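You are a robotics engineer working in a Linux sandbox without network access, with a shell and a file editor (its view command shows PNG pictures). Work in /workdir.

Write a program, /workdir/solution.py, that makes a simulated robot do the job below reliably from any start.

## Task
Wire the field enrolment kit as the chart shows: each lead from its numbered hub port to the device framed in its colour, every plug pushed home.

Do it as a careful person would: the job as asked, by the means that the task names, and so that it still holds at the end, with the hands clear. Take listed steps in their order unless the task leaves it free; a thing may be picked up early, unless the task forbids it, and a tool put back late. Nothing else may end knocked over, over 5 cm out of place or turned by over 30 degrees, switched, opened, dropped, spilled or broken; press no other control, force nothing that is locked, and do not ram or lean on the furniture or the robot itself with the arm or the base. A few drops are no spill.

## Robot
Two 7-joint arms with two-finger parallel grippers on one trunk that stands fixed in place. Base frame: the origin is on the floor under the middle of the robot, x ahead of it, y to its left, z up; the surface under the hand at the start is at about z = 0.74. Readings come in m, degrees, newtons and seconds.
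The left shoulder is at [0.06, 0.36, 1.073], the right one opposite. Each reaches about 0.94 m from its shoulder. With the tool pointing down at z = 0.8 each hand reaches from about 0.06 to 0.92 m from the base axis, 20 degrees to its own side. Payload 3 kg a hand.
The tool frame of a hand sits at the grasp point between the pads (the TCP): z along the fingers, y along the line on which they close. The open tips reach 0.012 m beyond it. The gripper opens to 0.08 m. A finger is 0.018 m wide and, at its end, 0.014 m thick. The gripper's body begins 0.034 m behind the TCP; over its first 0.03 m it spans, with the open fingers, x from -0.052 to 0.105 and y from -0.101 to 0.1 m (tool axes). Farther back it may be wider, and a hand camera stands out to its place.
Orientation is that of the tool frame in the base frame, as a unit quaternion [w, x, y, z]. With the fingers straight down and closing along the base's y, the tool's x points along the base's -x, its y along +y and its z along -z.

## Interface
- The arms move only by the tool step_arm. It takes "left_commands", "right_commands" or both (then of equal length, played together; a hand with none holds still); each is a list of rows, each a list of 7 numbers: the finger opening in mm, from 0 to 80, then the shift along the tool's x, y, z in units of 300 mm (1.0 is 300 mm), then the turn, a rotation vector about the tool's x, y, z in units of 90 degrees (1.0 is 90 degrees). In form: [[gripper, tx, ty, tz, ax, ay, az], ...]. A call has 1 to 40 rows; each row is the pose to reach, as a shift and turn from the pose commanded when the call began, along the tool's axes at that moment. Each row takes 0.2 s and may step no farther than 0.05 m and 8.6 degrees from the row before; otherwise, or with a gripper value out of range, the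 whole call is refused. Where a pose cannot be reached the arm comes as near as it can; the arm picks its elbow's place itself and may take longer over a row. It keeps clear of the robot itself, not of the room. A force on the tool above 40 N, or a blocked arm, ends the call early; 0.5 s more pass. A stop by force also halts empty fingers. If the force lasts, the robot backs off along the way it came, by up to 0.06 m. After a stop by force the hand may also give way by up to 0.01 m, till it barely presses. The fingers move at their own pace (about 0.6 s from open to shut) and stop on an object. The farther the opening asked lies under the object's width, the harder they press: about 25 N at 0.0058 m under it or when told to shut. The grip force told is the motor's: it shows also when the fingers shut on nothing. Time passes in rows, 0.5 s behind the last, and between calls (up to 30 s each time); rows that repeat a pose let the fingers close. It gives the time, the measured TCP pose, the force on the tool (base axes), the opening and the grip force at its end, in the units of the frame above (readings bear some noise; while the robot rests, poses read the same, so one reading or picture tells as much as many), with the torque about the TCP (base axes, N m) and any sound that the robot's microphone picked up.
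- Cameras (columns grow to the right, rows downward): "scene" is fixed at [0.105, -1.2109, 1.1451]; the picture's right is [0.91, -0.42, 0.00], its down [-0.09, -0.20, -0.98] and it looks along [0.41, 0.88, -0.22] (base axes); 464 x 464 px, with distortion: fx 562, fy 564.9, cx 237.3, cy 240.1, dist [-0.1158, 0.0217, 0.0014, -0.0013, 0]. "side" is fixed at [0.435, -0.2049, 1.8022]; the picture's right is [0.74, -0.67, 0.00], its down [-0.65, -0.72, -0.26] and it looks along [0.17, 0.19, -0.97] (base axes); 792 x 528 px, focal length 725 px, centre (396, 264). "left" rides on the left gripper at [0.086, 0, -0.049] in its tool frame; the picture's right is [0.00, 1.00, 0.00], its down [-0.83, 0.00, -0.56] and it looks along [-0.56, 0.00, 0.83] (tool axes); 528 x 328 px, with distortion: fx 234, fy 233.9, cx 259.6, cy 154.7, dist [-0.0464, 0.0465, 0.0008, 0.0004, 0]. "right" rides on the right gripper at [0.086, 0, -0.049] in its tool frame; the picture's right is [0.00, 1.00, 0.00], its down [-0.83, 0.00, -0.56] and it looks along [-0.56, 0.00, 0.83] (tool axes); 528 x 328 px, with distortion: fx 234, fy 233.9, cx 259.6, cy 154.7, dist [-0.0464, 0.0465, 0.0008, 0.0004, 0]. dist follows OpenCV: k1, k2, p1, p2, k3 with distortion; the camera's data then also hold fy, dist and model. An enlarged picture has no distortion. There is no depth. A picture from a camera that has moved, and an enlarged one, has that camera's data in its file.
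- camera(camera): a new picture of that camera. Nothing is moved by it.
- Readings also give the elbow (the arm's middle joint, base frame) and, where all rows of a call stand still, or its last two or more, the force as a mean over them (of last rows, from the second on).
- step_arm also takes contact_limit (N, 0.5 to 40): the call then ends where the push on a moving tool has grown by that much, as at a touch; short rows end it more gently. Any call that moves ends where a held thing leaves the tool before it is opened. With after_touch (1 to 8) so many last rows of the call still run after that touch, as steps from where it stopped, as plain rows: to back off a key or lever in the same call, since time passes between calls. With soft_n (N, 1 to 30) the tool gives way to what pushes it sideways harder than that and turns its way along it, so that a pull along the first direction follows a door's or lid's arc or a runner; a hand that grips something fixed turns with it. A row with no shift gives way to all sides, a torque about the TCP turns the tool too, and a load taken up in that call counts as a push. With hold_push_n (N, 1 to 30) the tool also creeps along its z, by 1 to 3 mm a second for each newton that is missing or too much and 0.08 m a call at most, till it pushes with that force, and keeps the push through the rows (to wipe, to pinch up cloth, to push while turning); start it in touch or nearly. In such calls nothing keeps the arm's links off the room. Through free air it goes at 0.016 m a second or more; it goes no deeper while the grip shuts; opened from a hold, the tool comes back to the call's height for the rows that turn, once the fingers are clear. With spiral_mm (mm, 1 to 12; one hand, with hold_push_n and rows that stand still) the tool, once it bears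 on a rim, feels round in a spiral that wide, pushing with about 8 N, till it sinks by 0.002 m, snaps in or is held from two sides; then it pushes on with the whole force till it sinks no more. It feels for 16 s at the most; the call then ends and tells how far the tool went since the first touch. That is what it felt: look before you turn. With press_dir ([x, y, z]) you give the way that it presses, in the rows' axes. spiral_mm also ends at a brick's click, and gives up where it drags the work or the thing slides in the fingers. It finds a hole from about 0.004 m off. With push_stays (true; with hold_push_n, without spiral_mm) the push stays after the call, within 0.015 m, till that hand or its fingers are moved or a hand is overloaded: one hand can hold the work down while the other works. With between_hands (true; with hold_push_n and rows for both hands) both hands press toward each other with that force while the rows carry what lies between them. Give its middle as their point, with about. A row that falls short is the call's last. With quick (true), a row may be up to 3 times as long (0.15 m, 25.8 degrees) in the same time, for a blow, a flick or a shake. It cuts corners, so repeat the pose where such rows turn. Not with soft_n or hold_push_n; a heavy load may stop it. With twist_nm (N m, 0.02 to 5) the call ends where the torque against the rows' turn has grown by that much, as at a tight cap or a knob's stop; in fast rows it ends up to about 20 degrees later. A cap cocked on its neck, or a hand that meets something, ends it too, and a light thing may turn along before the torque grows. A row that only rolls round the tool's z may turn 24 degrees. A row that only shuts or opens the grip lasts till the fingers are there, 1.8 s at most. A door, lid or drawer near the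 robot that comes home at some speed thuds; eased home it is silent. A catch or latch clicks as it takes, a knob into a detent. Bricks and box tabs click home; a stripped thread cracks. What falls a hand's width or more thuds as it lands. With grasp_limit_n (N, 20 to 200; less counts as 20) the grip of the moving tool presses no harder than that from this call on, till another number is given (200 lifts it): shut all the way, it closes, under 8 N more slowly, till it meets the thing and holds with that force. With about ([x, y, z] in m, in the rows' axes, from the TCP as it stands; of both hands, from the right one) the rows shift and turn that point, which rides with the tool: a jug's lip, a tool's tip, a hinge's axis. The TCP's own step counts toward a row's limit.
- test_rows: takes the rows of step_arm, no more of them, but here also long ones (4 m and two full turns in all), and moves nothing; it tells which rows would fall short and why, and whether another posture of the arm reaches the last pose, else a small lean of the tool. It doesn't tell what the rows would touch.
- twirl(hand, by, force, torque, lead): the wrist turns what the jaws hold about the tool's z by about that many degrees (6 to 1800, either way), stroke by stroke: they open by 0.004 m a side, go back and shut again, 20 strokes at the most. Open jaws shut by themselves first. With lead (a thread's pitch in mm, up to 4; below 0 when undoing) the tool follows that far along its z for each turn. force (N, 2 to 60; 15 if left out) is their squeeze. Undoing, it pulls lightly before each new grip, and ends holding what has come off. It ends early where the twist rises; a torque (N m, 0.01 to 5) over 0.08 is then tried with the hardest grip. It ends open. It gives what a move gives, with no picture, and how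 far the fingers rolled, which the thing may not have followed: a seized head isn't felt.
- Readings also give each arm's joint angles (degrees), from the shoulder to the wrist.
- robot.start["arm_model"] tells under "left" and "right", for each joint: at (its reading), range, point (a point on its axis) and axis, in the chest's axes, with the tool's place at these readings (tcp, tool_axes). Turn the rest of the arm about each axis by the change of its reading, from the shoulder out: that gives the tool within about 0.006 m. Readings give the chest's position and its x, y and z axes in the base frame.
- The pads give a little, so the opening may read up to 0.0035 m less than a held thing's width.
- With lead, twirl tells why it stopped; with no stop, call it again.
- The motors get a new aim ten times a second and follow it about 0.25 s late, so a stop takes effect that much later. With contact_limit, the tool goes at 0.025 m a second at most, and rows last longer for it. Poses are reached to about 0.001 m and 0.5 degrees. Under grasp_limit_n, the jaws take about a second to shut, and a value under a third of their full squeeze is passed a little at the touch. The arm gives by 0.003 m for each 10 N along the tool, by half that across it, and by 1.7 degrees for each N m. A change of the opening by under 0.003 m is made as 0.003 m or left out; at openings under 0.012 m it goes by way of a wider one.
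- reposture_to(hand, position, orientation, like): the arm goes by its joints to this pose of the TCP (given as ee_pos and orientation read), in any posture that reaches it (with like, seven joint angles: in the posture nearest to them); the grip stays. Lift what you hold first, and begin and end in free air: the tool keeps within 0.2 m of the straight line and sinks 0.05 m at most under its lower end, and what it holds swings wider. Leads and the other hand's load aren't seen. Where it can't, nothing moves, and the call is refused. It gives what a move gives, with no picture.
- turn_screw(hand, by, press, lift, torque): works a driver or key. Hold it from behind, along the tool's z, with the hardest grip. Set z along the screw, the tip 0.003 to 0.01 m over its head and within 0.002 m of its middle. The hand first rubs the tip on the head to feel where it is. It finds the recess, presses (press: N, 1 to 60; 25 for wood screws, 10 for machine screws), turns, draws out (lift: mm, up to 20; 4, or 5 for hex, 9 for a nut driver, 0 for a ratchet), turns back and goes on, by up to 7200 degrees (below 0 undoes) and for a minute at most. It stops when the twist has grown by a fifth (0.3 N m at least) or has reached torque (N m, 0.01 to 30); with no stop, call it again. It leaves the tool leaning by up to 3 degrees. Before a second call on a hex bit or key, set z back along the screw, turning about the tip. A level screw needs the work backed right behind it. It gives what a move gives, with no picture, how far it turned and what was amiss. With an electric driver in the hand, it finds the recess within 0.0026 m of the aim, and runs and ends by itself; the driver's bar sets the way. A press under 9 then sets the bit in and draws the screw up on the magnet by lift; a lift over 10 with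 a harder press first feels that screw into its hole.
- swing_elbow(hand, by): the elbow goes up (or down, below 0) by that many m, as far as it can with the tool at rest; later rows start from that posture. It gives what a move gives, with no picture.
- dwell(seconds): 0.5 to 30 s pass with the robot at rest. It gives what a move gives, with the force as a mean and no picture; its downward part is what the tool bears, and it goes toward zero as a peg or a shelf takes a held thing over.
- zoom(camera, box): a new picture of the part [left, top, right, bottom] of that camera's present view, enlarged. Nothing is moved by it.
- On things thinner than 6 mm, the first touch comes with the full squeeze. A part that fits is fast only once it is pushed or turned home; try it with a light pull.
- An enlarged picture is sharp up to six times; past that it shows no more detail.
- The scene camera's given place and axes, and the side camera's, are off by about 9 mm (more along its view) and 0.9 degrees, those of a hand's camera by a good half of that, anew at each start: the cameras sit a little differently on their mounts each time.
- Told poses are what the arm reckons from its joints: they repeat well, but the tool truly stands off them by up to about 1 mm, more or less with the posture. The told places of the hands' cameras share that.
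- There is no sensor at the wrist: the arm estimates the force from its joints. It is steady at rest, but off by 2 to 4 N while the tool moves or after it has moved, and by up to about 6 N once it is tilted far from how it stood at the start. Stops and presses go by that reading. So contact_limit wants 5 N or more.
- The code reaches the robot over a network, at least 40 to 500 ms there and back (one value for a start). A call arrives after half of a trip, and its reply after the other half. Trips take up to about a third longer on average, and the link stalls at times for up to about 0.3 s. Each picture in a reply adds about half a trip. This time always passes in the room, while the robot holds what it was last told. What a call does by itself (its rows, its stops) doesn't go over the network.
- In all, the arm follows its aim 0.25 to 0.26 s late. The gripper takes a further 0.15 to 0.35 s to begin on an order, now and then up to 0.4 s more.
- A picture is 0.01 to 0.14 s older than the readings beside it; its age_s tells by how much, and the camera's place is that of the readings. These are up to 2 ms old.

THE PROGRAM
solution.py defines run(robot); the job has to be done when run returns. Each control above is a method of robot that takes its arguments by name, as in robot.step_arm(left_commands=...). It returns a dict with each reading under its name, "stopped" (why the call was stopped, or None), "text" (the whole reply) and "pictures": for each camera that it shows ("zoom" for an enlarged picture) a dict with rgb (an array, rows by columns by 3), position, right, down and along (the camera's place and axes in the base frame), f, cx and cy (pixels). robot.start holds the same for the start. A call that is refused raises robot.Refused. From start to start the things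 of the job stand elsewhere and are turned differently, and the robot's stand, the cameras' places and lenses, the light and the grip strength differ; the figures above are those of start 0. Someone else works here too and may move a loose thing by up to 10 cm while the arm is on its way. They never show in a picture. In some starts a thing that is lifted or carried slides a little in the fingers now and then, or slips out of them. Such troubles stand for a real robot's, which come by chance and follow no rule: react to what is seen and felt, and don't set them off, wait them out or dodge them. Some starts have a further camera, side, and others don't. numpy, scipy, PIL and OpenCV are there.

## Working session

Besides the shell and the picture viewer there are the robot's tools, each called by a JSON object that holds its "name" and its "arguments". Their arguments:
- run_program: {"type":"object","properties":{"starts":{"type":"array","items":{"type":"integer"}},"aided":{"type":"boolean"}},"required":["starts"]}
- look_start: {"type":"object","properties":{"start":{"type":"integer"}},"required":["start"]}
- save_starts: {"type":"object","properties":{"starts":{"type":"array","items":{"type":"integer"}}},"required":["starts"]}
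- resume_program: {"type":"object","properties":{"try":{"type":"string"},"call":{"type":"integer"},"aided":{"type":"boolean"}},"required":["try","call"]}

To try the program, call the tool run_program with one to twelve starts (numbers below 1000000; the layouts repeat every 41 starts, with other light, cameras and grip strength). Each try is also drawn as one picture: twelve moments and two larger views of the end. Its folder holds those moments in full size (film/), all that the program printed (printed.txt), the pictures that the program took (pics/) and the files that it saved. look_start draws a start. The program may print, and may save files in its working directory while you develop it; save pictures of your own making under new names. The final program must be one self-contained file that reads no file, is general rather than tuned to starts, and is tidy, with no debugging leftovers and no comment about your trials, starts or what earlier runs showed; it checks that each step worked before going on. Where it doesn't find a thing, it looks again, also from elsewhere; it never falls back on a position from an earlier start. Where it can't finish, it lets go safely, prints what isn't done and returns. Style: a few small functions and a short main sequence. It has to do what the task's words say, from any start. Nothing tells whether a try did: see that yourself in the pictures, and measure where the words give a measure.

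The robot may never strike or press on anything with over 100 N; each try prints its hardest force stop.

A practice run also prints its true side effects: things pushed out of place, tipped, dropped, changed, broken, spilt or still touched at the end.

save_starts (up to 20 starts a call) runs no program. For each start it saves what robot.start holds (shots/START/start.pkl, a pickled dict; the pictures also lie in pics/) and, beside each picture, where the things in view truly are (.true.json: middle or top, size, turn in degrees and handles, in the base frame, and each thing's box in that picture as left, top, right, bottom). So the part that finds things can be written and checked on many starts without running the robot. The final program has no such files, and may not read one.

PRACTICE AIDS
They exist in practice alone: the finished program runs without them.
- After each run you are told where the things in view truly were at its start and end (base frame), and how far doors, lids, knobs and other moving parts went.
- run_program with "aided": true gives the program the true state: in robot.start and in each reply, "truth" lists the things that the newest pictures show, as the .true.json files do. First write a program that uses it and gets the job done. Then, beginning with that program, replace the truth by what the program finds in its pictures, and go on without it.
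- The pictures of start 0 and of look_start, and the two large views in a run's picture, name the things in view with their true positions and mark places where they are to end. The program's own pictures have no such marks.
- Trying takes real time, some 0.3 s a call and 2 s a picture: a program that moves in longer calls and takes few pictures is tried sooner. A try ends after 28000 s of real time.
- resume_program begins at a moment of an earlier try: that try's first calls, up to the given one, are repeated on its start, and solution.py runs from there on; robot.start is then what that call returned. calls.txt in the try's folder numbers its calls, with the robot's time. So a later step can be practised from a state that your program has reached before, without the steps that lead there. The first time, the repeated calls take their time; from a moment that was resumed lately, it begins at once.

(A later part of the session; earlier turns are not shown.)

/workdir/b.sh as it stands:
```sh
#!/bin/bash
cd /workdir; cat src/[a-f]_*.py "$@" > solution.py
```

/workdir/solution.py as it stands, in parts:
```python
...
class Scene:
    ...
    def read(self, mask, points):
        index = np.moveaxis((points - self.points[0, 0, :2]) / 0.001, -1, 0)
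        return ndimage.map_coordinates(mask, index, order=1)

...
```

```bash
cd /workdir && sed -n 261,500p src/d_act.py; cat src/xdev.py
```

```text
    hand, above = grasp.hand, grasp.pose + [0, 0, 0.016, 0, 0, 0]
    if not travel(job, hand, above + [0, 0, 0.035, 0, 0, 0], grip=1000 * grasp.opening):
        return None
    hand.move(above, step=0.018, hold=1)
    if hand.off_by(above) < 0.003:
        hand.move(grasp.pose, step=0.004, contact_limit=7)
    if hand.off_by(grasp.pose) < (0.011 if on_ends(grasp) else 0.007):
        hand.shift(grip=0, hold=1, touching=True, grasp_limit_n=60)
        if holding(grasp, kind):
            return grasp._replace(pose=hand.measured())
        hand.shift(grip=1000 * grasp.opening, hold=1)
    hand.shift(dz=0.06)
    return None


# ---------------------------------------------------------------- plugging in and laying down

def carry(job, hand, goal, **options):
    """Take the held plug to a pose before the kit, by a way that lays the slack cord down without a twist."""
    start, across = hand.pose, goal[1] - hand.pose[1]
    make_way(job, hand, goal[1])
    bight = [min(start[0] + 0.25 * abs(across), -0.1), start[1] + 0.4 * across, 0.062, 0.4 * start[3]]
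    front = [np.clip(start[0], -0.16, -0.14), goal[1], 0.06, *goal[3:]]
    hand.move([*start[:2], 0.04], bight, front, goal + [-0.01, 0, 0.02, 0, 0, 0], goal, step=0.03, hold=1, **options)
    return hand.off_by(goal) < 0.005


def regauge(job, socket, grasp):
    """The grasp, corrected by a picture of how the plug really sits between the fingers."""
    hand, kind = grasp.hand, KINDS[socket[0]]
    pose = hand.measured()
    pivot = pose[:3] + 0.008 * tool_axes(*pose[3:])[:, 2]
    middle = pose[:3] + [grasp.back, 0, kind.height / 2 - grasp.pose[2]]
    lift, tilt = see_held(hand.look([170, 195, 362, 314]), pivot, middle, kind)
    back, _, up = middle - pivot + turn("y", tilt) @ (pivot - pose[:3] + [0, 0, lift])
    level = grasp._replace(back=back, pose=np.array([*grasp.pose[:2], kind.height / 2 - up, 0, pose[4] - tilt, 0]))
    if abs(tilt) > (3 if can_insert(job, socket, level) else 6):
        return level
    return grasp._replace(pose=grasp.pose - [0, 0, lift + 0.02 * direction(tilt)[1], 0, 0, 0])


def push_home(hand, rim):
    """Push the plug ever harder until it snaps in, unless its tip stays on the socket's rim or it jams."""
    x = -np.inf
    for force in (16, 20, 24, 28, 31, 33, 34, 35, 35):
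        before, x = x, hand.measured()[0]
        if hand.snapped or (force > 24 and x < rim + 0.004) or (force > 33 and x < before + 0.0004):
            break
        if not hand.move([x + force / 3300], step=0.004, hold=1, touching=True):
            break
    return hand.snapped


def let_go(hand, kind):
    hand.move(hand.measured()[:1], touching=True)
    hand.shift(grip=1000 * kind.width + 6, hold=1)
    hand.move(hand.pose[:3] + [-0.004, 0, 0.02], hand.pose[:3] + [-0.02, 0, 0.06])


def plug_in(job, socket, grasp):
    """Carry the held plug to its socket and push it home. Returns the grasp as it is now."""
    hand, kind = grasp.hand, KINDS[socket[0]]
    job.approached.add(socket)
    care = {"contact_limit": 28} if job.loose_ends(socket[0]) == 1 else {}
    arrived = carry(job, hand, socket_pose(job, socket, grasp, kind.tip + 0.022), **care)
    for feel in (False, True):
        if not arrived or not grips(hand, kind.width):
            break
        grasp = regauge(job, socket, grasp)
        if not can_insert(job, socket, grasp):
            break
        rim, hand.snapped = socket_pose(job, socket, grasp, kind.tip), False
        hand.move(rim - [0.012, 0, 0, 0, 0, 0], rim - [0.005, 0, 0, 0, 0, 0], hold=1)
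        hand.move(socket_pose(job, socket, grasp), step=0.002, contact_limit=7)
        if feel:
            hand.shift(hold=9, hold_push_n=18, spiral_mm=4, press_dir=tool_axes(*hand.pose[3:])[0].tolist())
            hand.pose = hand.measured()
        if push_home(hand, rim[0]):
            let_go(hand, kind)
            job.pushed_home.add(socket)
            break
        hand.move([rim[0] - 0.008], rim - [0.022, 0, 0, 0, 0, 0], step=0.01, hold=1)
    return grasp


def reseat(job, socket):
    """Take hold of a plug that sits in its socket without having been heard to snap in, and push it home."""
    kind = KINDS[socket[0]]
    job.filled.remove(socket)
    for hand, pitch in itertools.product(job.hands, (14, 23, 29)):
        grasp = Grasp(hand, np.array([0, 0, 0.001 + low_edge(pitch), 0, pitch, 0]), 0, 0.009, 0, 0, 0)
        pose = socket_pose(job, socket, grasp, 0.002)
        if can_insert(job, socket, grasp) and travel(job, hand, pose + [-0.004, 0, 0.03, 0, 0, 0],
                                                     grip=1000 * kind.width + 6):
            hand.move(pose, step=0.004, contact_limit=7)
            hand.shift(grip=0, hold=1, touching=True)
            if grips(hand, kind.width):
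                hand.snapped = False
                push_home(hand, -np.inf)
                job.pushed_home.add(socket)
            return let_go(hand, kind)


def far_end(job, scene, plug):
    """Where the other end of this plug's lead is, and whether it is plugged in."""
    for socket in job.filled:
        if socket[0] == plug.colour:
            return np.array([-2 * HALF_BODY, job.sockets[socket]]), True
    ends = [[other.x, other.y] for other in scene.plugs if other.colour == plug.colour and other != plug]
    return np.array(ends[0] if ends else scene.trace(plug, CORD_SPAN)[-1]), False


def cramp(job, socket, plug):
    """How far a loose plug lies from where no cord will fall on it. While its hub end is loose, a lead is to lie
    stretched out from before the hub to its device's side; after that, its plug beyond the nearer devices."""
    (colour, end), side = socket, job.side(socket[0])
    if end == "hub":
        return np.clip(abs(plug.y) - 0.04, 0, 0.04)
    if (colour, "hub") not in job.filled:
        return abs(min(SPREAD_Y, 0.6 - side * job.sockets[colour, "hub"]) - side * plug.y)
    nearer = [side * y for other, y in job.sockets.items()
              if other[1] == "device" and other not in job.filled and 0 < side * y < abs(job.sockets[socket])]
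    return max(max(nearer, default=-1) + 0.06 - max(-0.15 - plug.x, 0) - side * plug.y, 0.0)


def easy_to_take(job, scene, spot, socket):
    """Whether a plug on this spot can be taken straight to its socket, even if its cord turns it a little."""
    return all(any(can_insert(job, socket, grasp) for grasp in plan_grasps(job, scene, turned, socket, SOCKET_HOLDS))
               for turned in (spot._replace(heading=spot.heading + swing) for swing in (-15, 15)))


def rolling_poses(spot):
    """The hand's poses that turn a plug on this spot about its cord, with the fingertips on its two end faces."""
    centre, yaw = [spot.x, spot.y, KINDS[spot.colour].width / 2], wrap(2 * spot.heading + 180) / 2
    return [np.array([*(centre - 0.0175 * tool_axes(yaw, pitch)[:, 2]), yaw, pitch, 0])
            for pitch in np.linspace(24, -46, 11)]


def roller(job, spot):
    """The hand that can best roll a plug on this spot, or None."""
    poses = rolling_poses(spot)[::5]
    spare = {hand: min(map(hand.spare_reach, poses)) for hand in job.hands}
    able = max(spare.values()) > 0 and all(job.clearance(pose, END_OPENING) > 0.02 for pose in poses)
    return max(spare, key=spare.get) if able else None


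def lane_for(job, scene, plug, socket):
    """The x at which to lay a plug: its own, or for a device end one that leaves room for those nearer the kit."""
    side = job.side(plug.colour)
    nearer = {other.colour for other in scene.plugs if job.side(other.colour) == side and side * other.y > 0.1
              and other.x > plug.x}
    return min(plug.x, -0.1 - 0.05 * len(nearer)) if socket[1] == "device" else plug.x


def rate_spots(job, scene, plug, socket, grasp, stretch):
    """The spots on which the held plug could be laid, each after its cost, the cheapest first."""
    (anchor, plugged), lane, spots = far_end(job, scene, plug), lane_for(job, scene, plug, socket), []
    cords, unit, behind = scene.others(plug.colour), np.linspace(-1, 1, 13), scene.trace(plug)[-1]
    loose = scene.others(plug.colour, *(colour for colour, _ in job.filled)) * (socket[1] == "hub")
    taut = CORD_SPAN if stretch else np.hypot(plug.x - anchor[0], plug.y - anchor[1])
    stiffness = 6 if stretch else 3 if socket[1] == "hub" and not plugged else 1
    shortest = 0 if plugged else taut + abs(anchor[1]) + 0.02 - TABLE_SIDE
    for x, y in itertools.product(np.arange(-0.271, -0.09, 0.009), np.linspace(-SPREAD_Y, SPREAD_Y, 71)):
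        span, outward = np.linalg.norm([x, y] - anchor), bearing([x, y] - anchor)
        if (plugged and span > CORD_SPAN) or np.hypot(x - plug.x, y - plug.y) < 0.03:
            continue
        crossing = min(100 * scene.read(loose, np.linspace(behind, [x, y], 80)).mean() * np.hypot(*behind - [x, y]), 1)
        headings = {np.clip(plug.heading, -most, most) for most in (100, 75, 50)} | {np.clip(outward, -100, 100)}
        for heading in {outward} if stretch else headings:
            spot = Plug(plug.colour, x, y, heading, 0)
            under = scene.read(cords, along(spot, 0.03 * unit[:, None], 0.026 * unit)).mean(0)
            way = (0.6 * np.linalg.norm(pose_at(spot, grasp)[:2] - grasp.pose[:2]) + 2.5 * abs(x - lane)
                   + 0.003 * abs(wrap(heading - plug.heading)))
            lie = (stiffness * max(taut - span, 0) + 10 * max(shortest - span, 0) + 3 * max(span - CORD_SPAN - 0.045, 0)
                   + crossing + 0.004 * max(abs(wrap(heading - outward)) - 60 * plugged, 0) * (span > 0.4))
            place = under.mean() + 3 * under[3:10].mean() + 8 * cramp(job, socket, spot) + 2 * max(-0.22 - x, 0)
            spots.append((way + lie + place, spot))
    return sorted(spots)


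def free_spot(job, scene, plug, socket, grasp, stretch=False):
    """A spot for the held plug where it is easy to take again; if asked, to roll over with its cord stretched."""
    best = (np.inf, plug)
    for cost, spot in rate_spots(job, scene, plug, socket, grasp, stretch):
        if cost >= best[0]:
            break
        pose = pose_at(spot, grasp)
        if (grasp.hand.spare_reach(pose) > 0 and job.clearance(pose, grasp.opening) > 0.003
                and not plugs_within(scene, spot, (-0.036 - grasp.back, 0.05 if stretch else 0.036), 0.032)):
            cost += 0.4 * job.crooked[socket] ** 2 * (stretch and not roller(job, spot))
            best = min(best, (cost + 0.8 * (not easy_to_take(job, scene, spot, socket)), spot))
    return best[1]


def roll_flat(job, hand, spot, way):
    """Pinch the plug that lies on its side on this spot by its ends, roll it over one way or the other and let go."""
    poses = rolling_poses(spot)[::way]
    if pick(job, Grasp(hand, poses[0], END_OPENING, 0, 0, 90, 0), KINDS[spot.colour]):
        hand.move(*(pose + [0, 0, 0.008, 0, 0, 0] for pose in poses), hold=1, contact_limit=15)
        hand.shift(dz=-0.01, step=0.004, contact_limit=7)
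        hand.shift(grip=1000 * END_OPENING + 4, hold=3)
        hand.shift(dz=0.06)


def lay_down(job, scene, plug, socket, grasp):
    """Lay the held plug on a free spot. One that lay on its side is rolled flat there, with its cord stretched."""
    hand, (x, y, z) = grasp.hand, grasp.hand.pose[:3]
    grasp = grasp._replace(pose=np.array([*grasp.pose[:3], hand.pose[3], max(grasp.pose[4], -20), 0]))
    crooked = on_sides(grasp) and not grips(hand, KINDS[plug.colour].width)
    job.crooked[socket] += crooked
    on_side = crooked and (hand.reading("opening") < KINDS[plug.colour].width or job.crooked[socket] > 1)
    pose = pose_at(free_spot(job, scene, plug, socket, grasp, on_side), grasp)
    make_way(job, hand, pose[1])
    passes_cords = any(min(y, pose[1]) - 0.03 < job.sockets[each] < max(y, pose[1]) + 0.03 for each in job.filled)
    clear, high = (-0.115, pose[2] + 0.05) if passes_cords else (-0.08, pose[2] + 0.03)
    if not hand.move([x - 0.002, y, max(z, high - 0.012)], [min(x, clear), y, high], [*pose[:2], high, *pose[3:]],
                     step=0.02, contact_limit=12):
        back = [min(x, clear), y] - hand.pose[:2]
        hand.shift(*back * 0.04 / max(np.linalg.norm(back), 0.04), step=0.01, contact_limit=12)
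    hand.move([*hand.pose[:2], pose[2]], step=0.004, contact_limit=7)
    hand.shift(grip=1000 * grasp.opening + 4, hold=3)
    heading = hand.pose[3] - grasp.spin
    spot = Plug(plug.colour, *(hand.pose[:2] + grasp.back * direction(heading)), heading, 0)
    hand.shift(dz=0.06)
    spot = on_side and look_closely(job, scene, spot, grasp._replace(pose=hand.pose))[1]
    if spot and roller(job, spot):
        roll_flat(job, roller(job, spot), spot, -(-1) ** job.crooked[socket])

# ================================================================ dev
import time, pickle, base64, inspect as _inspect
np.set_printoptions(suppress=True, linewidth=200, precision=4)
LIMIT = 5500
N = [0]; T0 = time.time(); G = {'t': 0}
def log(*a):
    with open('log.txt', 'a') as f: print('[%d t=%.0f r=%.0f]' % (N[0], G['t'], time.time() - T0), *a, file=f)
def mm(p): return '(' + ' '.join('%.1f' % (v * (1000 if i < 3 else 1)) for i, v in enumerate(p)) + ')'
def ps(p): return '%s(%.0f %.0f %.0f %.2f)' % (p.colour[:3], p.x * 1e3, p.y * 1e3, p.heading, p.score)
def js(h): return 'J' + str(h.reading('joint angles').round().astype(int).tolist()).replace(' ', '')
def truth(job, *cols):
    h = job.hands[0]; out = []
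    for t in h.robot.truth or []:
        if 'plug' in t['name'] and (not cols or t['name'].split()[0] in cols):
            c = turn('z', -h.frame[3]) @ (np.array(t['centre']) - h.frame[:3])
            out.append('%s%s y%.0f t%.0f' % (t['name'][:3], mm(c), wrap(t['yaw'] + 90), t['tilt']))
    log('TRUTH', '; '.join(out))
class Spy:
    def __init__(s, r):
        s.r = r; s.start = r.start; s.Refused = r.Refused; s.truth = r.start.get('truth')
    def __getattr__(s, k):
        f = getattr(s.r, k)
        def g(**kw):
            L = f(**kw); N[0] += 1; G['t'] = L.get('t', G['t'])
            if 'truth' in L and L['truth']: s.truth = L['truth']
            for l in L['text'].split('\n'):
                if not l.startswith(('t:', 'head pan', 'left_', 'right_', 'chest', 'left joints', 'right joints')) and 'stops so far' not in l and l.strip() and k in ('step_arm', 'reposture_to', 'swing_elbow') and 'as was asked' not in l and not l.startswith('done'):
                    log('      >', l[:150])
            return L
        return g
Hand.force = lambda s: turn("z", -s.frame[3]) @ s.reading("ft_force")
_look = Hand.look
def look(s, box=None):
    v = _look(s, box)
    pickle.dump((v.picture, s.frame, s.mount, s.name, s.measured(), s.robot.truth, G.get('ctx')), open('p%03d_%s.pkl' % (N[0], _inspect.stack()[1].function), 'wb'))
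    return v
Hand.look = look
_move = Hand.move
def move(s, *w, **k):
    r = _move(s, *w, **k)
    if 'contact_limit' in k or 'hold_push_n' in k or k.get('touching') or not r:
        log('    ', s.name[0], 'to', mm(w[-1]), 'at', mm(s.measured()), 'F', s.force().round(0), 'op %.1f' % (1e3 * s.reading('opening')), '' if r else 'STOP')
    return r
Hand.move = move
def spy(name, before=None, after=None):
    f = globals()[name]
    def g(*a, **k):
        if name == 'survey' and time.time() - T0 > LIMIT: raise a[0].hands[0].robot.Refused('dev time limit')
        if before: log(name, before(*a, **k))
        r = f(*a, **k)
        if after: log(name, '->', after(r, *a))
        return r
    globals()[name] = g
def gs(g): return g and '%s %s b%.0f s%d c%.2f' % (g.hand.name[0], mm(g.pose), g.back * 1e3, g.spin, g.cost)
def _sv(r, job):
    G['job'] = job
    pickle.dump(dict(hands=[(h.name, h.frame, h.mount) for h in job.hands], chart=job.chart, sockets=job.sockets, done=job.filled & job.pushed_home, order=G.get('order'), plugs=[tuple(p) for p in r.plugs]), open('s%03d.pkl' % N[0], 'wb'))
    now = sorted(r.plugs, key=lambda p: (p.y < 0, -p.x)); old = G.get('plugs', []); G['plugs'] = now
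    same = lambda p, ps_: any(p.colour == q.colour and np.hypot(p.x - q.x, p.y - q.y) < 0.004 and abs(wrap(p.heading - q.heading)) < 8 for q in ps_)
    odd = [t for t in (job.hands[0].robot.truth or []) if 'plug' in t['name'] and 0.7475 < t['centre'][2] < 0.77]
    return '%d: ' % len(now) + ' '.join(ps(p) for p in now if not same(p, old)) + ''.join(' ^%s%.0f' % (t['name'][:3], (t['centre'][2] - .74) * 1e3) for t in odd)
spy('survey', None, _sv)
spy('calibrate', None, lambda r, h: (h.name, r, h.frame, h.mount))
spy('find_devices', None, lambda r, *a: r and {k: round(float(v) * 1e3, 1) for k, v in r.items()})
spy('read_chart', None, lambda r, *a: r)
spy('work_order', None, lambda r, *a: ' '.join(c[:3] for c, e in r if e == 'hub'))
spy('handle', lambda job, scene, plug, socket, g, ins: '%s %s %s %s' % (ps(plug), socket[1], gs(g), '' if ins else 'ASIDE'))
spy('look_closely', None, lambda r, job, sc, *a: r[1] and ps(r[1]) + (' SURVEY' if r[0] is sc else ''))
spy('pick', lambda job, g, kind: gs(g), lambda r, *a: 'ok' if r else 'MISS')
spy('plug_in', lambda job, socket, g: G.update(sock=socket) or socket, lambda r, job, socket, g: socket in job.pushed_home)
_rg = regauge
def regauge(job, socket, g):
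    G['ctx'] = (socket, g.pose, g.back, 0); return _rg(job, socket, g)
spy('see_held', None, lambda r, *a: 'lift %.1f tilt %.0f' % (r[0] * 1e3, r[1]))
spy('lay_down', lambda job, scene, plug, *a: ps(plug))
spy('free_spot', None, lambda r, *a: (ps(r), a[-1] if len(a) == 6 else 'dry'))
_un = Hand.unwind
def unwind(s):
    a = js(s); _un(s); log('unwind', s.name, a, js(s))
Hand.unwind = unwind
spy('roll_flat', None, lambda r, job, h, k, way: way * 1e-3)
spy('see_gap', None, lambda r, v, c, y: '%s %.0f gap %.1f' % (c, y * 1e3, r * 1e3))
spy('inspect', None, lambda r, job: (truth(job), job.unfinished())[1])
spy('pull_apart', lambda job, sc, plugs, a, b: (a, b))
spy('reseat', lambda job, s: s)
STATE = None
MODE = None
_run = run
def run(robot):
    robot = Spy(robot)
    if STATE:
        st = pickle.loads(base64.b64decode(STATE)); N[0] = st['n']
        hands = []
        for name, frame, mount in st['hands']:
            h = Hand(robot, name); h.mount = mount; h.set_frame(frame); hands.append(h)
        job = Job(hands, st['chart'], {c: y for (c, e), y in st['sockets'].items() if e == 'device'}); job.pushed_home = set(st['done']); job.filled = set(st['done'])
        job.approached = set(st['done'])
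        G['order'] = st['order']; job.moved.update(globals().get('MOVED', {}))
        if 'experiment' in globals(): return experiment(job)
        with contextlib.suppress(robot.Refused): wire(job)
        for h in job.hands: withdraw(h)
    else:
        _run(robot); job = G.get('job')
    log('DONE', job and job.unfinished()); print('DONE', job and job.unfinished())
```

```bash
cd /workdir && ls runs/041_start100 | head -20; cat sm.py; python3 sm.py 041 FORCE POP FAIL "(side)" | cut -c1-400 | head -100
```

```text
#!/usr/bin/env python3
"""sm.py run [colour filter]: one line per attempt"""
import sys,re,glob
flt=sys.argv[2:] 
for r in sorted(glob.glob('runs/%s'%sys.argv[1]) or glob.glob('runs/%s*'%sys.argv[1])):
    if not glob.glob(r+'/log.txt'): continue
    out=[];cur=None
    for l in open(r+'/log.txt'):
        m=re.match(r'\[(\d+) t=(\d+) r=(\d+)\] (.*)',l)
        if not m: continue
        n,t,rr,x=m.groups(); x=x.strip()
        o=re.search(r'op (\S+)',x)
        if o: op=o[1]
        if x.startswith('handle'):
            a=re.match(r'handle (\S+ \S+ \S+) (\S+)\) (\w+) (\w) \(.*\) (b\S+ s\S+ c\S+) ?(\w*)',x); cur=['%s %s) %s %s'%(n,a[1],a[3][:3],a[6][:1])]; out.append(cur)
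        elif x.startswith('reseat'): cur=[n+' '+x]; out.append(cur)
        elif cur is None: continue
        elif x.startswith('look_closely -> None'): cur.append('GONE')
        elif x.startswith('look_closely') and 'SURVEY' in x: cur.append('NOLOOK')
        elif x.startswith('pick -> MISS'): cur.append('MISS'+op)
        elif x.startswith('pick -> ok'): cur.append('op'+op)
        elif x.startswith('pick '): a=x.split(); cur.append('%s p%.0f %s %s'%(a[1],float(a[6]),a[8],a[9])); op='-'
        elif x.startswith('see_held'): cur.append('h'+x.split('lift ')[1].replace(' tilt ','/'))
        elif x.startswith('plug_in ->'): cur.append('IN' if 'True' in x else 'FAIL')
        elif x.startswith('free_spot') and 'dry' not in x: cur.append('lay'+re.search(r'\((-\S+ \S+ \S+)',x)[1].replace(' ',',')+('(side)' if 'True' in x else ''))
        elif x.startswith('roll_flat'): cur.append('rolled%.0f'%(1e3*float(x.split('->')[1])))
        elif x.startswith('>') and 'pop' in x: cur.append('POP')
        elif x.startswith('>') and ('force' in x or 'blocked' in x): cur.append('FORCE')
        elif x.startswith('>') and ('left the' in x or 'slip' in x or 'thud' in x): cur.append('SLIP')
        elif x.startswith('>') and 'out of reach' in x and 'reach' not in cur: cur.append('reach')
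    print('==',r,len(out),'attempts; real',rr,'s')
    for c in out:
        if not flt or any(f in ' '.join(c) for f in flt): print('  ',' '.join(c))
```

```bash
cd /workdir && ./b.sh && python3 - <<'E'
import ast,re,collections
src=open('solution.py').read(); t=ast.parse(src)
names=collections.Counter(re.findall(r'[A-Za-z_]\w*',src))
for n in ast.walk(t):
    if isinstance(n,(ast.FunctionDef,ast.ClassDef)) and names[n.name]<2: print('unused def',n.name)
    if isinstance(n,ast.FunctionDef):
        loads={m.id for m in ast.walk(n) if isinstance(m,ast.Name) and isinstance(m.ctx,ast.Load)}
        stores={m.id for m in ast.walk(n) if isinstance(m,ast.Name) and isinstance(m.ctx,ast.Store)}|{a.arg for a in n.args.args}
        u=stores-loads-{'_','self'}
        if u: print(n.name,'unused',u)
for n in t.body:
    if isinstance(n,ast.Assign):
        for x in n.targets:
            if names[x.id]<2: print('unused const',x.id)
print(max(map(len,src.split('\n'))),len(src.split('\n')))
print([l for l in src.split('\n') if re.search(r'open\(|pickle|truth|print\(',l)])
E
python3 -c "import solution"; md5sum solution.py
```

```text
120 1270
['        print("The robot refused a call:", refusal)', '        print("Not done: the hub, its chart or the devices could not be made out; no lead is plugged in.")', '        print(f"Not done: the {colour} lead is not home in its {end} socket.")']
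dbc68197b9ae7225c1e2ab09ce45813f  solution.py
```

{"name": "run_program", "arguments": {"starts": [40,216,225,228,229,231,233,234,235,236,237,243], "aided": false}}

```text
start 40: the program ran to its end; ended at 1861 s after 821 calls; force stops 0; side effects: none; picture: runs/042_start40/film.png
truly, at the start (base frame, m): red lead middle [0.414, 0.122, 0.743]; red plug middle [0.445, 0.393, 0.746], turned -7.0 degrees; red plug middle [0.383, -0.149, 0.746], turned 173.0 degrees; green lead middle [0.319, 0.149, 0.743]; green plug middle [0.327, 0.415, 0.745], turned 14.0 degrees; green plug middle [0.306, -0.12, 0.745], turned -177.0 degrees; orange lead middle [0.433, -0.038, 0.743]; orange plug middle [0.468, 0.232, 0.745], turned -7.0 degrees; orange plug middle [0.397, -0.308, 0.745], turned 173.0 degrees; yellow lead middle [0.483, 0.143, 0.743]; yellow plug middle [0.537, 0.408, 0.745], turned -6.0 degrees; yellow plug middle [0.439, -0.125, 0.745], turned 168.0 degrees; white lead middle [0.515, -0.002, 0.743]; white plug middle [0.54, 0.268, 0.745], turned -7.0 degrees; white plug middle [0.511, -0.274, 0.745], turned 178.0 degrees; blue lead middle [0.524, 0.15, 0.744]
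truly, at the end (base frame, m): red lead middle [0.437, 0.291, 0.757]; red plug middle [0.569, 0.41, 0.78], turned -90.0 degrees; red plug middle [0.569, 0.164, 0.78], turned -90.0 degrees; green lead middle [0.441, 0.188, 0.76]; green plug middle [0.569, 0.328, 0.781], turned -90.0 degrees; green plug middle [0.569, 0.05, 0.78], turned -91.0 degrees; orange lead middle [0.451, 0.23, 0.757]; orange plug middle [0.569, 0.247, 0.78], turned -91.0 degrees; orange plug middle [0.569, 0.125, 0.78], turned -90.0 degrees; yellow lead middle [0.454, -0.1, 0.756]; yellow plug middle [0.569, 0.012, 0.78], turned -90.0 degrees; yellow plug middle [0.569, -0.147, 0.78], turned -90.0 degrees; white lead middle [0.452, -0.062, 0.755]; white plug middle [0.569, 0.088, 0.78], turned -90.0 degrees; white plug middle [0.569, -0.227, 0.779], turned -90.0 degrees; blue lead middle [0.452, -0.171, 0.757]

start 216: the program ran to its end; ended at 1436 s after 625 calls; force stops 0; side effects: none; picture: runs/042_start216/film.png
truly, at the start (base frame, m): red lead middle [0.42, 0.404, 0.743]; red plug middle [0.397, 0.676, 0.746], turned 5.0 degrees; red plug middle [0.444, 0.132, 0.746], turned -175.0 degrees; green lead middle [0.307, 0.486, 0.743]; green plug middle [0.31, 0.758, 0.745], turned 3.0 degrees; green plug middle [0.297, 0.213, 0.745], turned 178.0 degrees; orange lead middle [0.565, 0.398, 0.743]; orange plug middle [0.562, 0.671, 0.745], turned 1.0 degrees; orange plug middle [0.568, 0.126, 0.745], turned -179.0 degrees; yellow lead middle [0.515, 0.573, 0.743]; yellow plug middle [0.471, 0.841, 0.745], turned 7.0 degrees; yellow plug middle [0.553, 0.304, 0.745], turned -173.0 degrees; white lead middle [0.494, 0.472, 0.745]; white plug middle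 [0.521, 0.742, 0.745], turned 1.0 degrees; white plug middle [0.463, 0.203, 0.745], turned 179.0 degrees; blue lead middle [0.494, 0.402, 0.743]
truly, at the end (base frame, m): red lead middle [0.438, 0.742, 0.757]; red plug middle [0.57, 0.86, 0.78], turned -90.0 degrees; red plug middle [0.57, 0.614, 0.78], turned -90.0 degrees; green lead middle [0.441, 0.636, 0.759]; green plug middle [0.569, 0.778, 0.78], turned -89.0 degrees; green plug middle [0.569, 0.5, 0.779], turned -90.0 degrees; orange lead middle [0.455, 0.689, 0.755]; orange plug middle [0.569, 0.697, 0.779], turned -90.0 degrees; orange plug middle [0.569, 0.576, 0.78], turned -90.0 degrees; yellow lead middle [0.444, 0.357, 0.755]; yellow plug middle [0.569, 0.463, 0.779], turned -93.0 degrees; yellow plug middle [0.569, 0.303, 0.78], turned -89.0 degrees; white lead middle [0.45, 0.377, 0.758]; white plug middle [0.569, 0.538, 0.78], turned -90.0 degrees; white plug middle [0.569, 0.223, 0.78], turned -90.0 degrees; blue lead middle [0.438, 0.27, 0.756]

start 225: the program ran to its end; ended at 1502 s after 640 calls; force stops 0; side effects: none; picture: runs/042_start225/film.png
truly, at the start (base frame, m): red lead middle [0.408, -0.016, 0.743]; red plug middle [0.421, 0.257, 0.746], turned -3.0 degrees; red plug middle [0.395, -0.288, 0.746], turned 177.0 degrees; green lead middle [0.309, -0.084, 0.743]; green plug middle [0.324, 0.188, 0.745], turned -3.0 degrees; green plug middle [0.293, -0.356, 0.745], turned 177.0 degrees; orange lead middle [0.478, -0.092, 0.743]; orange plug middle [0.487, 0.18, 0.745], turned -2.0 degrees; orange plug middle [0.469, -0.364, 0.745], turned 178.0 degrees; yellow lead middle [0.444, -0.085, 0.743]; yellow plug middle [0.452, 0.188, 0.745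], turned -2.0 degrees; yellow plug middle [0.436, -0.357, 0.745], turned 178.0 degrees; white lead middle [0.533, -0.193, 0.743]; white plug middle [0.523, 0.08, 0.745], turned 1.0 degrees; white plug middle [0.543, -0.465, 0.745], turned -178.0 degrees; blue lead middle [0.497, -0.185, 0.743]
truly, at the end (base frame, m): red lead middle [0.438, 0.141, 0.758]; red plug middle [0.57, 0.26, 0.78], turned -90.0 degrees; red plug middle [0.57, 0.014, 0.78], turned -90.0 degrees; green lead middle [0.442, 0.037, 0.76]; green plug middle [0.569, 0.178, 0.78], turned -90.0 degrees; green plug middle [0.569, -0.1, 0.78], turned -91.0 degrees; orange lead middle [0.45, 0.08, 0.758]; orange plug middle [0.569, 0.097, 0.78], turned -90.0 degrees; orange plug middle [0.569, -0.024, 0.78], turned -90.0 degrees; yellow lead middle [0.454, -0.264, 0.757]; yellow plug middle [0.569, -0.138, 0.78], turned -91.0 degrees; yellow plug middle [0.569, -0.297, 0.78], turned -90.0 degrees; white lead middle [0.45, -0.224, 0.757]; white plug middle [0.569, -0.062, 0.78], turned -90.0 degrees; white plug middle [0.569, -0.377, 0.779], turned -90.0 degrees; blue lead middle [0.443, -0.358, 0.756]

start 228: the program ran to its end; ended at 1509 s after 669 calls; force stops 0; side effects: none; picture: runs/042_start228/film.png
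truly, at the start (base frame, m): red lead middle [0.429, -0.006, 0.743]; red plug middle [0.419, 0.267, 0.746], turned 2.0 degrees; red plug middle [0.439, -0.278, 0.746], turned -178.0 degrees; green lead middle [0.349, -0.106, 0.743]; green plug middle [0.358, 0.166, 0.745], turned 1.0 degrees; green plug middle [0.339, -0.379, 0.745], turned 178.0 degrees; orange lead middle [0.532, 0.004, 0.743]; orange plug middle [0.547, 0.275, 0.745], turned -1.0 degrees; orange plug middle [0.514, -0.267, 0.745], turned 176.0 degrees; yellow lead middle [0.496, -0.085, 0.743]; yellow plug middle [0.516, 0.186, 0.746], turned -12.0 degrees; yellow plug middle [0.491, -0.357, 0.745], turned 179.0 degrees; white lead middle [0.585, -0.136, 0.743]; white plug middle [0.616, 0.134, 0.745], turned -7.0 degrees; white plug middle [0.555, -0.407, 0.745], turned 174.0 degrees; blue lead middle [0.54, -0.008, 0.745]
truly, at the end (base frame, m): red lead middle [0.488, 0.137, 0.758]; red plug middle [0.62, 0.26, 0.78], turned -90.0 degrees; red plug middle [0.62, 0.014, 0.78], turned -90.0 degrees; green lead middle [0.492, 0.036, 0.759]; green plug middle [0.619, 0.177, 0.78], turned -90.0 degrees; green plug middle [0.619, -0.1, 0.78], turned -90.0 degrees; orange lead middle [0.496, 0.072, 0.757]; orange plug middle [0.619, 0.097, 0.78], turned -90.0 degrees; orange plug middle [0.619, -0.024, 0.78], turned -90.0 degrees; yellow lead middle [0.481, -0.212, 0.757]; yellow plug middle [0.619, -0.138, 0.78], turned -90.0 degrees; yellow plug middle [0.619, -0.297, 0.78], turned -90.0 degrees; white lead middle [0.5, -0.227, 0.758]; white plug middle [0.619, -0.062, 0.78], turned -90.0 degrees; white plug middle [0.619, -0.377, 0.78], turned -90.0 degrees; blue lead middle [0.488,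 -0.342, 0.755]

start 229: the program ran to its end; ended at 1452 s after 673 calls; force stops 1, the hardest at 46 N; side effects: none; picture: runs/042_start229/film.png
truly, at the start (base frame, m): red lead middle [0.639, -0.134, 0.743]; red plug middle [0.593, 0.134, 0.746], turned 2.0 degrees; red plug middle [0.685, -0.402, 0.746], turned -173.0 degrees; green lead middle [0.517, -0.039, 0.743]; green plug middle [0.528, 0.233, 0.745], turned -2.0 degrees; green plug middle [0.506, -0.311, 0.745], turned 178.0 degrees; orange lead middle [0.645, 0.045, 0.743]; orange plug middle [0.633, 0.317, 0.745], turned 2.0 degrees; orange plug middle [0.627, -0.224, 0.746], turned 161.0 degrees; yellow lead middle [0.618, -0.061, 0.743]; yellow plug middle [0.625, 0.211, 0.745], turned 0.0 degrees; yellow plug middle [0.612, -0.333, 0.745], turned 178.0 degrees; white lead middle [0.745, -0.022, 0.743]; white plug middle [0.732, 0.25, 0.745], turned 3.0 degrees; white plug middle [0.757, -0.294, 0.745], turned -177.0 degrees; blue lead middle [0.695, -0.05, 0.743]
truly, at the end (base frame, m): red lead middle [0.639, 0.173, 0.757]; red plug middle [0.769, 0.31, 0.78], turned -91.0 degrees; red plug middle [0.77, 0.064, 0.78], turned -90.0 degrees; green lead middle [0.642, 0.087, 0.76]; green plug middle [0.769, 0.227, 0.78], turned -89.0 degrees; green plug middle [0.769, -0.05, 0.78], turned -90.0 degrees; orange lead middle [0.646, 0.125, 0.758]; orange plug middle [0.769, 0.147, 0.78], turned -90.0 degrees; orange plug middle [0.769, 0.026, 0.78], turned -90.0 degrees; yellow lead middle [0.632, -0.165, 0.756]; yellow plug middle [0.769, -0.088, 0.78], turned -90.0 degrees; yellow plug middle [0.769, -0.247, 0.78], turned -90.0 degrees; white lead middle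 [0.648, -0.176, 0.758]; white plug middle [0.769, -0.012, 0.78], turned -90.0 degrees; white plug middle [0.769, -0.327, 0.78], turned -91.0 degrees; blue lead middle [0.639, -0.295, 0.756]

start 231: the program ran to its end; ended at 1264 s after 604 calls; force stops 0; side effects: none; picture: runs/042_start231/film.png
truly, at the start (base frame, m): red lead middle [0.587, -0.005, 0.744]; red plug middle [0.573, 0.254, 0.746], turned -16.0 degrees; red plug middle [0.655, -0.263, 0.746], turned -176.0 degrees; green lead middle [0.404, -0.041, 0.743]; green plug middle [0.39, 0.231, 0.745], turned 3.0 degrees; green plug middle [0.418, -0.313, 0.745], turned -177.0 degrees; orange lead middle [0.588, -0.009, 0.743]; orange plug middle [0.648, 0.256, 0.745], turned -21.0 degrees; orange plug middle [0.551, -0.278, 0.745], turned 171.0 degrees; yellow lead middle [0.531, -0.098, 0.743]; yellow plug middle [0.538, 0.174, 0.745], turned -2.0 degrees; yellow plug middle [0.524, -0.371, 0.745], turned 179.0 degrees; white lead middle [0.615, -0.102, 0.743]; white plug middle [0.639, 0.168, 0.745], turned -2.0 degrees; white plug middle [0.611, -0.373, 0.745], turned -176.0 degrees; blue lead middle [0.59, -0.203, 0.743]
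truly, at the end (base frame, m): red lead middle [0.538, 0.129, 0.758]; red plug middle [0.67, 0.26, 0.78], turned -90.0 degrees; red plug middle [0.669, 0.014, 0.779], turned -90.0 degrees; green lead middle [0.542, 0.037, 0.759]; green plug middle [0.669, 0.178, 0.78], turned -90.0 degrees; green plug middle [0.669, -0.1, 0.78], turned -90.0 degrees; orange lead middle [0.546, 0.08, 0.756]; orange plug middle [0.669, 0.097, 0.78], turned -91.0 degrees; orange plug middle [0.669, -0.024, 0.78], turned -90.0 degrees; yellow lead middle [0.531, -0.212, 0.757]; yellow plug middle [0.669, -0.138, 0.78], turned -90.0 degrees; yellow plug middle [0.669, -0.297, 0.78], turned -90.0 degrees; white lead middle [0.552, -0.226, 0.756]; white plug middle [0.669, -0.062, 0.78], turned -90.0 degrees; white plug middle [0.669, -0.377, 0.78], turned -90.0 degrees; blue lead middle [0.538, -0.343, 0.755]

start 233: the program ran to its end; ended at 1476 s after 722 calls; force stops 0; side effects: none; picture: runs/042_start233/film.png
truly, at the start (base frame, m): red lead middle [0.549, -0.15, 0.743]; red plug middle [0.549, 0.123, 0.746], turned 0.0 degrees; red plug middle [0.549, -0.423, 0.746], turned 180.0 degrees; green lead middle [0.485, -0.072, 0.743]; green plug middle [0.509, 0.2, 0.745], turned -5.0 degrees; green plug middle [0.461, -0.343, 0.745], turned 175.0 degrees; orange lead middle [0.622, -0.126, 0.743]; orange plug middle [0.615, 0.144, 0.745], turned -6.0 degrees; orange plug middle [0.626, -0.397, 0.745], turned -179.0 degrees; yellow lead middle [0.615, -0.032, 0.744]; yellow plug middle [0.66, 0.224, 0.745], turned 12.0 degrees; yellow plug middle [0.586, -0.284, 0.745], turned -158.0 degrees; white lead middle [0.692, -0.233, 0.744]; white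 plug middle [0.725, 0.037, 0.745], turned -3.0 degrees; white plug middle [0.656, -0.503, 0.745], turned 173.0 degrees; blue lead middle [0.714, -0.064, 0.743]
truly, at the end (base frame, m): red lead middle [0.587, 0.088, 0.757]; red plug middle [0.719, 0.21, 0.78], turned -90.0 degrees; red plug middle [0.719, -0.036, 0.78], turned -90.0 degrees; green lead middle [0.592, -0.014, 0.759]; green plug middle [0.719, 0.128, 0.78], turned -90.0 degrees; green plug middle [0.719, -0.15, 0.78], turned -90.0 degrees; orange lead middle [0.599, 0.028, 0.757]; orange plug middle [0.719, 0.047, 0.78], turned -91.0 degrees; orange plug middle [0.719, -0.074, 0.78], turned -90.0 degrees; yellow lead middle [0.623, -0.322, 0.759]; yellow plug middle [0.719, -0.188, 0.779], turned -89.0 degrees; yellow plug middle [0.719, -0.348, 0.78], turned -90.0 degrees; white lead middle [0.606, -0.276, 0.756]; white plug middle [0.719, -0.112, 0.78], turned -90.0 degrees; white plug middle [0.719, -0.427, 0.78], turned -90.0 degrees; blue lead middle [0.619, -0.331, 0.757]

start 234: the program ran to its end; ended at 1542 s after 639 calls; force stops 0; side effects: none; picture: runs/042_start234/film.png
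truly, at the start (base frame, m): red lead middle [0.549, -0.05, 0.743]; red plug middle [0.549, 0.223, 0.746], turned 0.0 degrees; red plug middle [0.549, -0.323, 0.746], turned 180.0 degrees; green lead middle [0.508, 0.042, 0.743]; green plug middle [0.496, 0.303, 0.745], turned 19.0 degrees; green plug middle [0.468, -0.222, 0.745], turned -177.0 degrees; orange lead middle [0.622, -0.046, 0.743]; orange plug middle [0.624, 0.227, 0.745], turned 0.0 degrees; orange plug middle [0.621, -0.318, 0.745], turned 180.0 degrees; yellow lead middle [0.694, -0.157, 0.743]; yellow plug middle [0.72, 0.114, 0.745], turned -5.0 degrees; yellow plug middle [0.679, -0.428, 0.745], turned 177.0 degrees; white lead middle [0.698, -0.048, 0.743]; white plug middle [0.671, 0.222, 0.745], turned 7.0 degrees; white plug middle [0.719, -0.317, 0.745], turned 172.0 degrees; blue lead middle [0.712, 0.03, 0.744]
truly, at the end (base frame, m): red lead middle [0.588, 0.191, 0.757]; red plug middle [0.719, 0.31, 0.78], turned -90.0 degrees; red plug middle [0.72, 0.064, 0.78], turned -90.0 degrees; green lead middle [0.592, 0.087, 0.759]; green plug middle [0.72, 0.228, 0.78], turned -90.0 degrees; green plug middle [0.719, -0.05, 0.78], turned -90.0 degrees; orange lead middle [0.603, 0.129, 0.756]; orange plug middle [0.719, 0.147, 0.779], turned -90.0 degrees; orange plug middle [0.719, 0.026, 0.78], turned -90.0 degrees; yellow lead middle [0.605, -0.197, 0.76]; yellow plug middle [0.719, -0.088, 0.78], turned -90.0 degrees; yellow plug middle [0.719, -0.247, 0.78], turned -89.0 degrees; white lead middle [0.607, -0.173, 0.755]; white plug middle [0.719, -0.012, 0.78], turned -91.0 degrees; white plug middle [0.719, -0.328, 0.78], turned -90.0 degrees; blue lead middle [0.605, -0.269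, 0.756]

start 235: the program ran to its end; ended at 1428 s after 653 calls; force stops 0; side effects: none; picture: runs/042_start235/film.png
truly, at the start (base frame, m): red lead middle [0.629, 0.101, 0.743]; red plug middle [0.674, 0.37, 0.746], turned -10.0 degrees; red plug middle [0.583, -0.168, 0.746], turned 170.0 degrees; green lead middle [0.546, -0.083, 0.743]; green plug middle [0.525, 0.188, 0.745], turned 5.0 degrees; green plug middle [0.57, -0.353, 0.745], turned -175.0 degrees; orange lead middle [0.734, -0.074, 0.743]; orange plug middle [0.757, 0.196, 0.745], turned 0.0 degrees; orange plug middle [0.704, -0.344, 0.745], turned 175.0 degrees; yellow lead middle [0.651, 0.079, 0.743]; yellow plug middle [0.626, 0.341, 0.745], turned -13.0 degrees; yellow plug middle [0.635, -0.179, 0.745], turned 156.0 degrees; white lead middle [0.703, 0.015, 0.743]; white plug middle [0.685, 0.285, 0.745], turned 8.0 degrees; white plug middle [0.727, -0.255, 0.746], turned -166.0 degrees; blue lead middle [0.727, -0.113, 0.744]
truly, at the end (base frame, m): red lead middle [0.637, 0.241, 0.757]; red plug middle [0.769, 0.359, 0.78], turned -89.0 degrees; red plug middle [0.769, 0.114, 0.78], turned -90.0 degrees; green lead middle [0.642, 0.136, 0.759]; green plug middle [0.769, 0.277, 0.78], turned -89.0 degrees; green plug middle [0.769, -0.001, 0.78], turned -90.0 degrees; orange lead middle [0.655, 0.187, 0.757]; orange plug middle [0.77, 0.197, 0.78], turned -90.0 degrees; orange plug middle [0.769, 0.075, 0.78], turned -90.0 degrees; yellow lead middle [0.66, -0.159, 0.757]; yellow plug middle [0.769, -0.038, 0.78], turned -90.0 degrees; yellow plug middle [0.769, -0.197, 0.78], turned -90.0 degrees; white lead middle [0.655, -0.126, 0.756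]; white plug middle [0.769, 0.038, 0.78], turned -90.0 degrees; white plug middle [0.769, -0.278, 0.78], turned -89.0 degrees; blue lead middle [0.658, -0.219, 0.757]

start 236: the program ran to its end; ended at 1316 s after 600 calls; force stops 0; side effects: none; picture: runs/042_start236/film.png
truly, at the start (base frame, m): red lead middle [0.449, 0.0, 0.743]; red plug middle [0.449, 0.273, 0.746], turned 0.0 degrees; red plug middle [0.449, -0.273, 0.746], turned 180.0 degrees; green lead middle [0.361, -0.107, 0.743]; green plug middle [0.343, 0.165, 0.745], turned 4.0 degrees; green plug middle [0.378, -0.379, 0.745], turned -176.0 degrees; orange lead middle [0.545, 0.084, 0.743]; orange plug middle [0.496, 0.352, 0.745], turned 11.0 degrees; orange plug middle [0.578, -0.185, 0.745], turned 179.0 degrees; yellow lead middle [0.49, -0.021, 0.743]; yellow plug middle [0.495, 0.252, 0.745], turned -1.0 degrees; yellow plug middle [0.485, -0.293, 0.745], turned 179.0 degrees; white lead middle [0.6, 0.018, 0.743]; white plug middle [0.588, 0.29, 0.745], turned 2.0 degrees; white plug middle [0.61, -0.254, 0.745], turned -178.0 degrees; blue lead middle [0.556, -0.095, 0.743]
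truly, at the end (base frame, m): red lead middle [0.487, 0.237, 0.758]; red plug middle [0.619, 0.36, 0.78], turned -90.0 degrees; red plug middle [0.62, 0.114, 0.78], turned -90.0 degrees; green lead middle [0.492, 0.137, 0.759]; green plug middle [0.619, 0.278, 0.78], turned -90.0 degrees; green plug middle [0.619, 0.0, 0.78], turned -90.0 degrees; orange lead middle [0.494, 0.169, 0.757]; orange plug middle [0.619, 0.197, 0.78], turned -90.0 degrees; orange plug middle [0.619, 0.076, 0.78], turned -89.0 degrees; yellow lead middle [0.498, -0.143, 0.756]; yellow plug middle [0.619, -0.038, 0.779], turned -91.0 degrees; yellow plug middle [0.619, -0.197, 0.78], turned -89.0 degrees; white lead middle [0.505, -0.132, 0.755]; white plug middle [0.619, 0.038, 0.78], turned -90.0 degrees; white plug middle [0.619, -0.277, 0.78], turned -89.0 degrees; blue lead middle [0.489, -0.242, 0.756]

start 237: the program ran to its end; ended at 1530 s after 705 calls; force stops 0; side effects: none; picture: runs/042_start237/film.png
truly, at the start (base frame, m): red lead middle [0.447, 0.185, 0.743]; red plug middle [0.442, 0.458, 0.746], turned 1.0 degrees; red plug middle [0.452, -0.088, 0.746], turned -179.0 degrees; green lead middle [0.356, 0.08, 0.743]; green plug middle [0.408, 0.341, 0.745], turned -16.0 degrees; green plug middle [0.372, -0.187, 0.745], turned -175.0 degrees; orange lead middle [0.524, 0.137, 0.743]; orange plug middle [0.521, 0.409, 0.745], turned 0.0 degrees; orange plug middle [0.54, -0.135, 0.745], turned -174.0 degrees; yellow lead middle [0.502, -0.025, 0.743]; yellow plug middle [0.466, 0.246, 0.745], turned 8.0 degrees; yellow plug middle [0.538, -0.295, 0.745], turned -172.0 degrees; white lead middle [0.612, 0.025, 0.743]; white plug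 middle [0.623, 0.297, 0.745], turned -2.0 degrees; white plug middle [0.6, -0.247, 0.745], turned 178.0 degrees; blue lead middle [0.601, 0.189, 0.743]
truly, at the end (base frame, m): red lead middle [0.487, 0.337, 0.757]; red plug middle [0.619, 0.46, 0.78], turned -90.0 degrees; red plug middle [0.62, 0.214, 0.78], turned -90.0 degrees; green lead middle [0.492, 0.237, 0.759]; green plug middle [0.62, 0.378, 0.78], turned -90.0 degrees; green plug middle [0.619, 0.1, 0.78], turned -90.0 degrees; orange lead middle [0.498, 0.275, 0.757]; orange plug middle [0.62, 0.297, 0.78], turned -90.0 degrees; orange plug middle [0.619, 0.176, 0.78], turned -90.0 degrees; yellow lead middle [0.492, -0.039, 0.756]; yellow plug middle [0.619, 0.062, 0.779], turned -91.0 degrees; yellow plug middle [0.619, -0.097, 0.78], turned -90.0 degrees; white lead middle [0.504, -0.032, 0.757]; white plug middle [0.619, 0.138, 0.78], turned -90.0 degrees; white plug middle [0.619, -0.177, 0.78], turned -90.0 degrees; blue lead middle [0.491, -0.134, 0.756]

start 243: the program ran to its end; ended at 1909 s after 772 calls; force stops 0; side effects: none; picture: runs/042_start243/film.png
truly, at the start (base frame, m): red lead middle [0.373, -0.157, 0.743]; red plug middle [0.355, 0.116, 0.746], turned 4.0 degrees; red plug middle [0.39, -0.429, 0.746], turned -176.0 degrees; green lead middle [0.282, -0.163, 0.743]; green plug middle [0.285, 0.109, 0.745], turned 2.0 degrees; green plug middle [0.279, -0.435, 0.745], turned -180.0 degrees; orange lead middle [0.479, -0.014, 0.743]; orange plug middle [0.425, 0.249, 0.745], turned 1.0 degrees; orange plug middle [0.515, -0.28, 0.745], turned 175.0 degrees; yellow lead middle [0.395, -0.085, 0.743]; yellow plug middle [0.374,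 0.187, 0.745], turned 4.0 degrees; yellow plug middle [0.416, -0.357, 0.745], turned -176.0 degrees; white lead middle [0.471, -0.153, 0.743]; white plug middle [0.471, 0.119, 0.745], turned 1.0 degrees; white plug middle [0.472, -0.426, 0.745], turned -180.0 degrees; blue lead middle [0.452, 0.068, 0.744]
truly, at the end (base frame, m): red lead middle [0.388, 0.187, 0.757]; red plug middle [0.52, 0.31, 0.78], turned -90.0 degrees; red plug middle [0.52, 0.064, 0.78], turned -90.0 degrees; green lead middle [0.392, 0.087, 0.76]; green plug middle [0.519, 0.228, 0.78], turned -90.0 degrees; green plug middle [0.519, -0.05, 0.78], turned -90.0 degrees; orange lead middle [0.398, 0.129, 0.757]; orange plug middle [0.519, 0.147, 0.78], turned -91.0 degrees; orange plug middle [0.519, 0.026, 0.78], turned -90.0 degrees; yellow lead middle [0.409, -0.211, 0.757]; yellow plug middle [0.519, -0.088, 0.78], turned -90.0 degrees; yellow plug middle [0.519, -0.248, 0.78], turned -89.0 degrees; white lead middle [0.399, -0.169, 0.757]; white plug middle [0.519, -0.012, 0.78], turned -90.0 degrees; white plug middle [0.519, -0.327, 0.78], turned -91.0 degrees; blue lead middle [0.388, -0.287, 0.755]
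```

```bash
cd /workdir && md5sum solution.py && for d in runs/042_*; do echo "$d: [$(cat $d/printed.txt)] $(ls $d | tr '\n' ' ') pics=$(ls $d/pics 2>/dev/null | wc -l)"; done; ls runs/042_start40/film; ls runs/042_start40/pics | tail -12; tail -5 runs/042_start40/calls.txt | cut -c1-250
```

```text
dbc68197b9ae7225c1e2ab09ce45813f  solution.py
runs/042_start216: [] calls.txt film film.png pics printed.txt solution.py  pics=290
runs/042_start225: [] calls.txt film film.png pics printed.txt solution.py  pics=284
runs/042_start228: [] calls.txt film film.png pics printed.txt solution.py  pics=306
runs/042_start229: [] calls.txt film film.png pics printed.txt solution.py  pics=310
runs/042_start231: [] calls.txt film film.png pics printed.txt solution.py  pics=282
runs/042_start233: [] calls.txt film film.png pics printed.txt solution.py  pics=348
runs/042_start234: [] calls.txt film film.png pics printed.txt solution.py  pics=294
runs/042_start235: [] calls.txt film film.png pics printed.txt solution.py  pics=300
runs/042_start236: [] calls.txt film film.png pics printed.txt solution.py  pics=272
runs/042_start237: [] calls.txt film film.png pics printed.txt solution.py  pics=322
runs/042_start243: [] calls.txt film film.png pics printed.txt solution.py  pics=330
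runs/042_start40: [] calls.txt film film.png pics printed.txt solution.py  pics=364
00_0s.png
01_52s.png
02_112s.png
03_162s.png
04_262s.png
05_415s.png
06_660s.png
07_860s.png
08_1075s.png
09_1258s.png
10_1549s.png
11_1861s.png
873_left.json
873_left.png
875_left.json
875_left.png
877_right.json
877_right.png
879_zoom.json
879_zoom.png
882_zoom.json
882_zoom.png
885_zoom.json
885_zoom.png
817 1851.2 s zoom
818 1855.2 s step_arm
819 1858.4 s step_arm
820 1858.5 s zoom
821 1861.5 s step_arm
```

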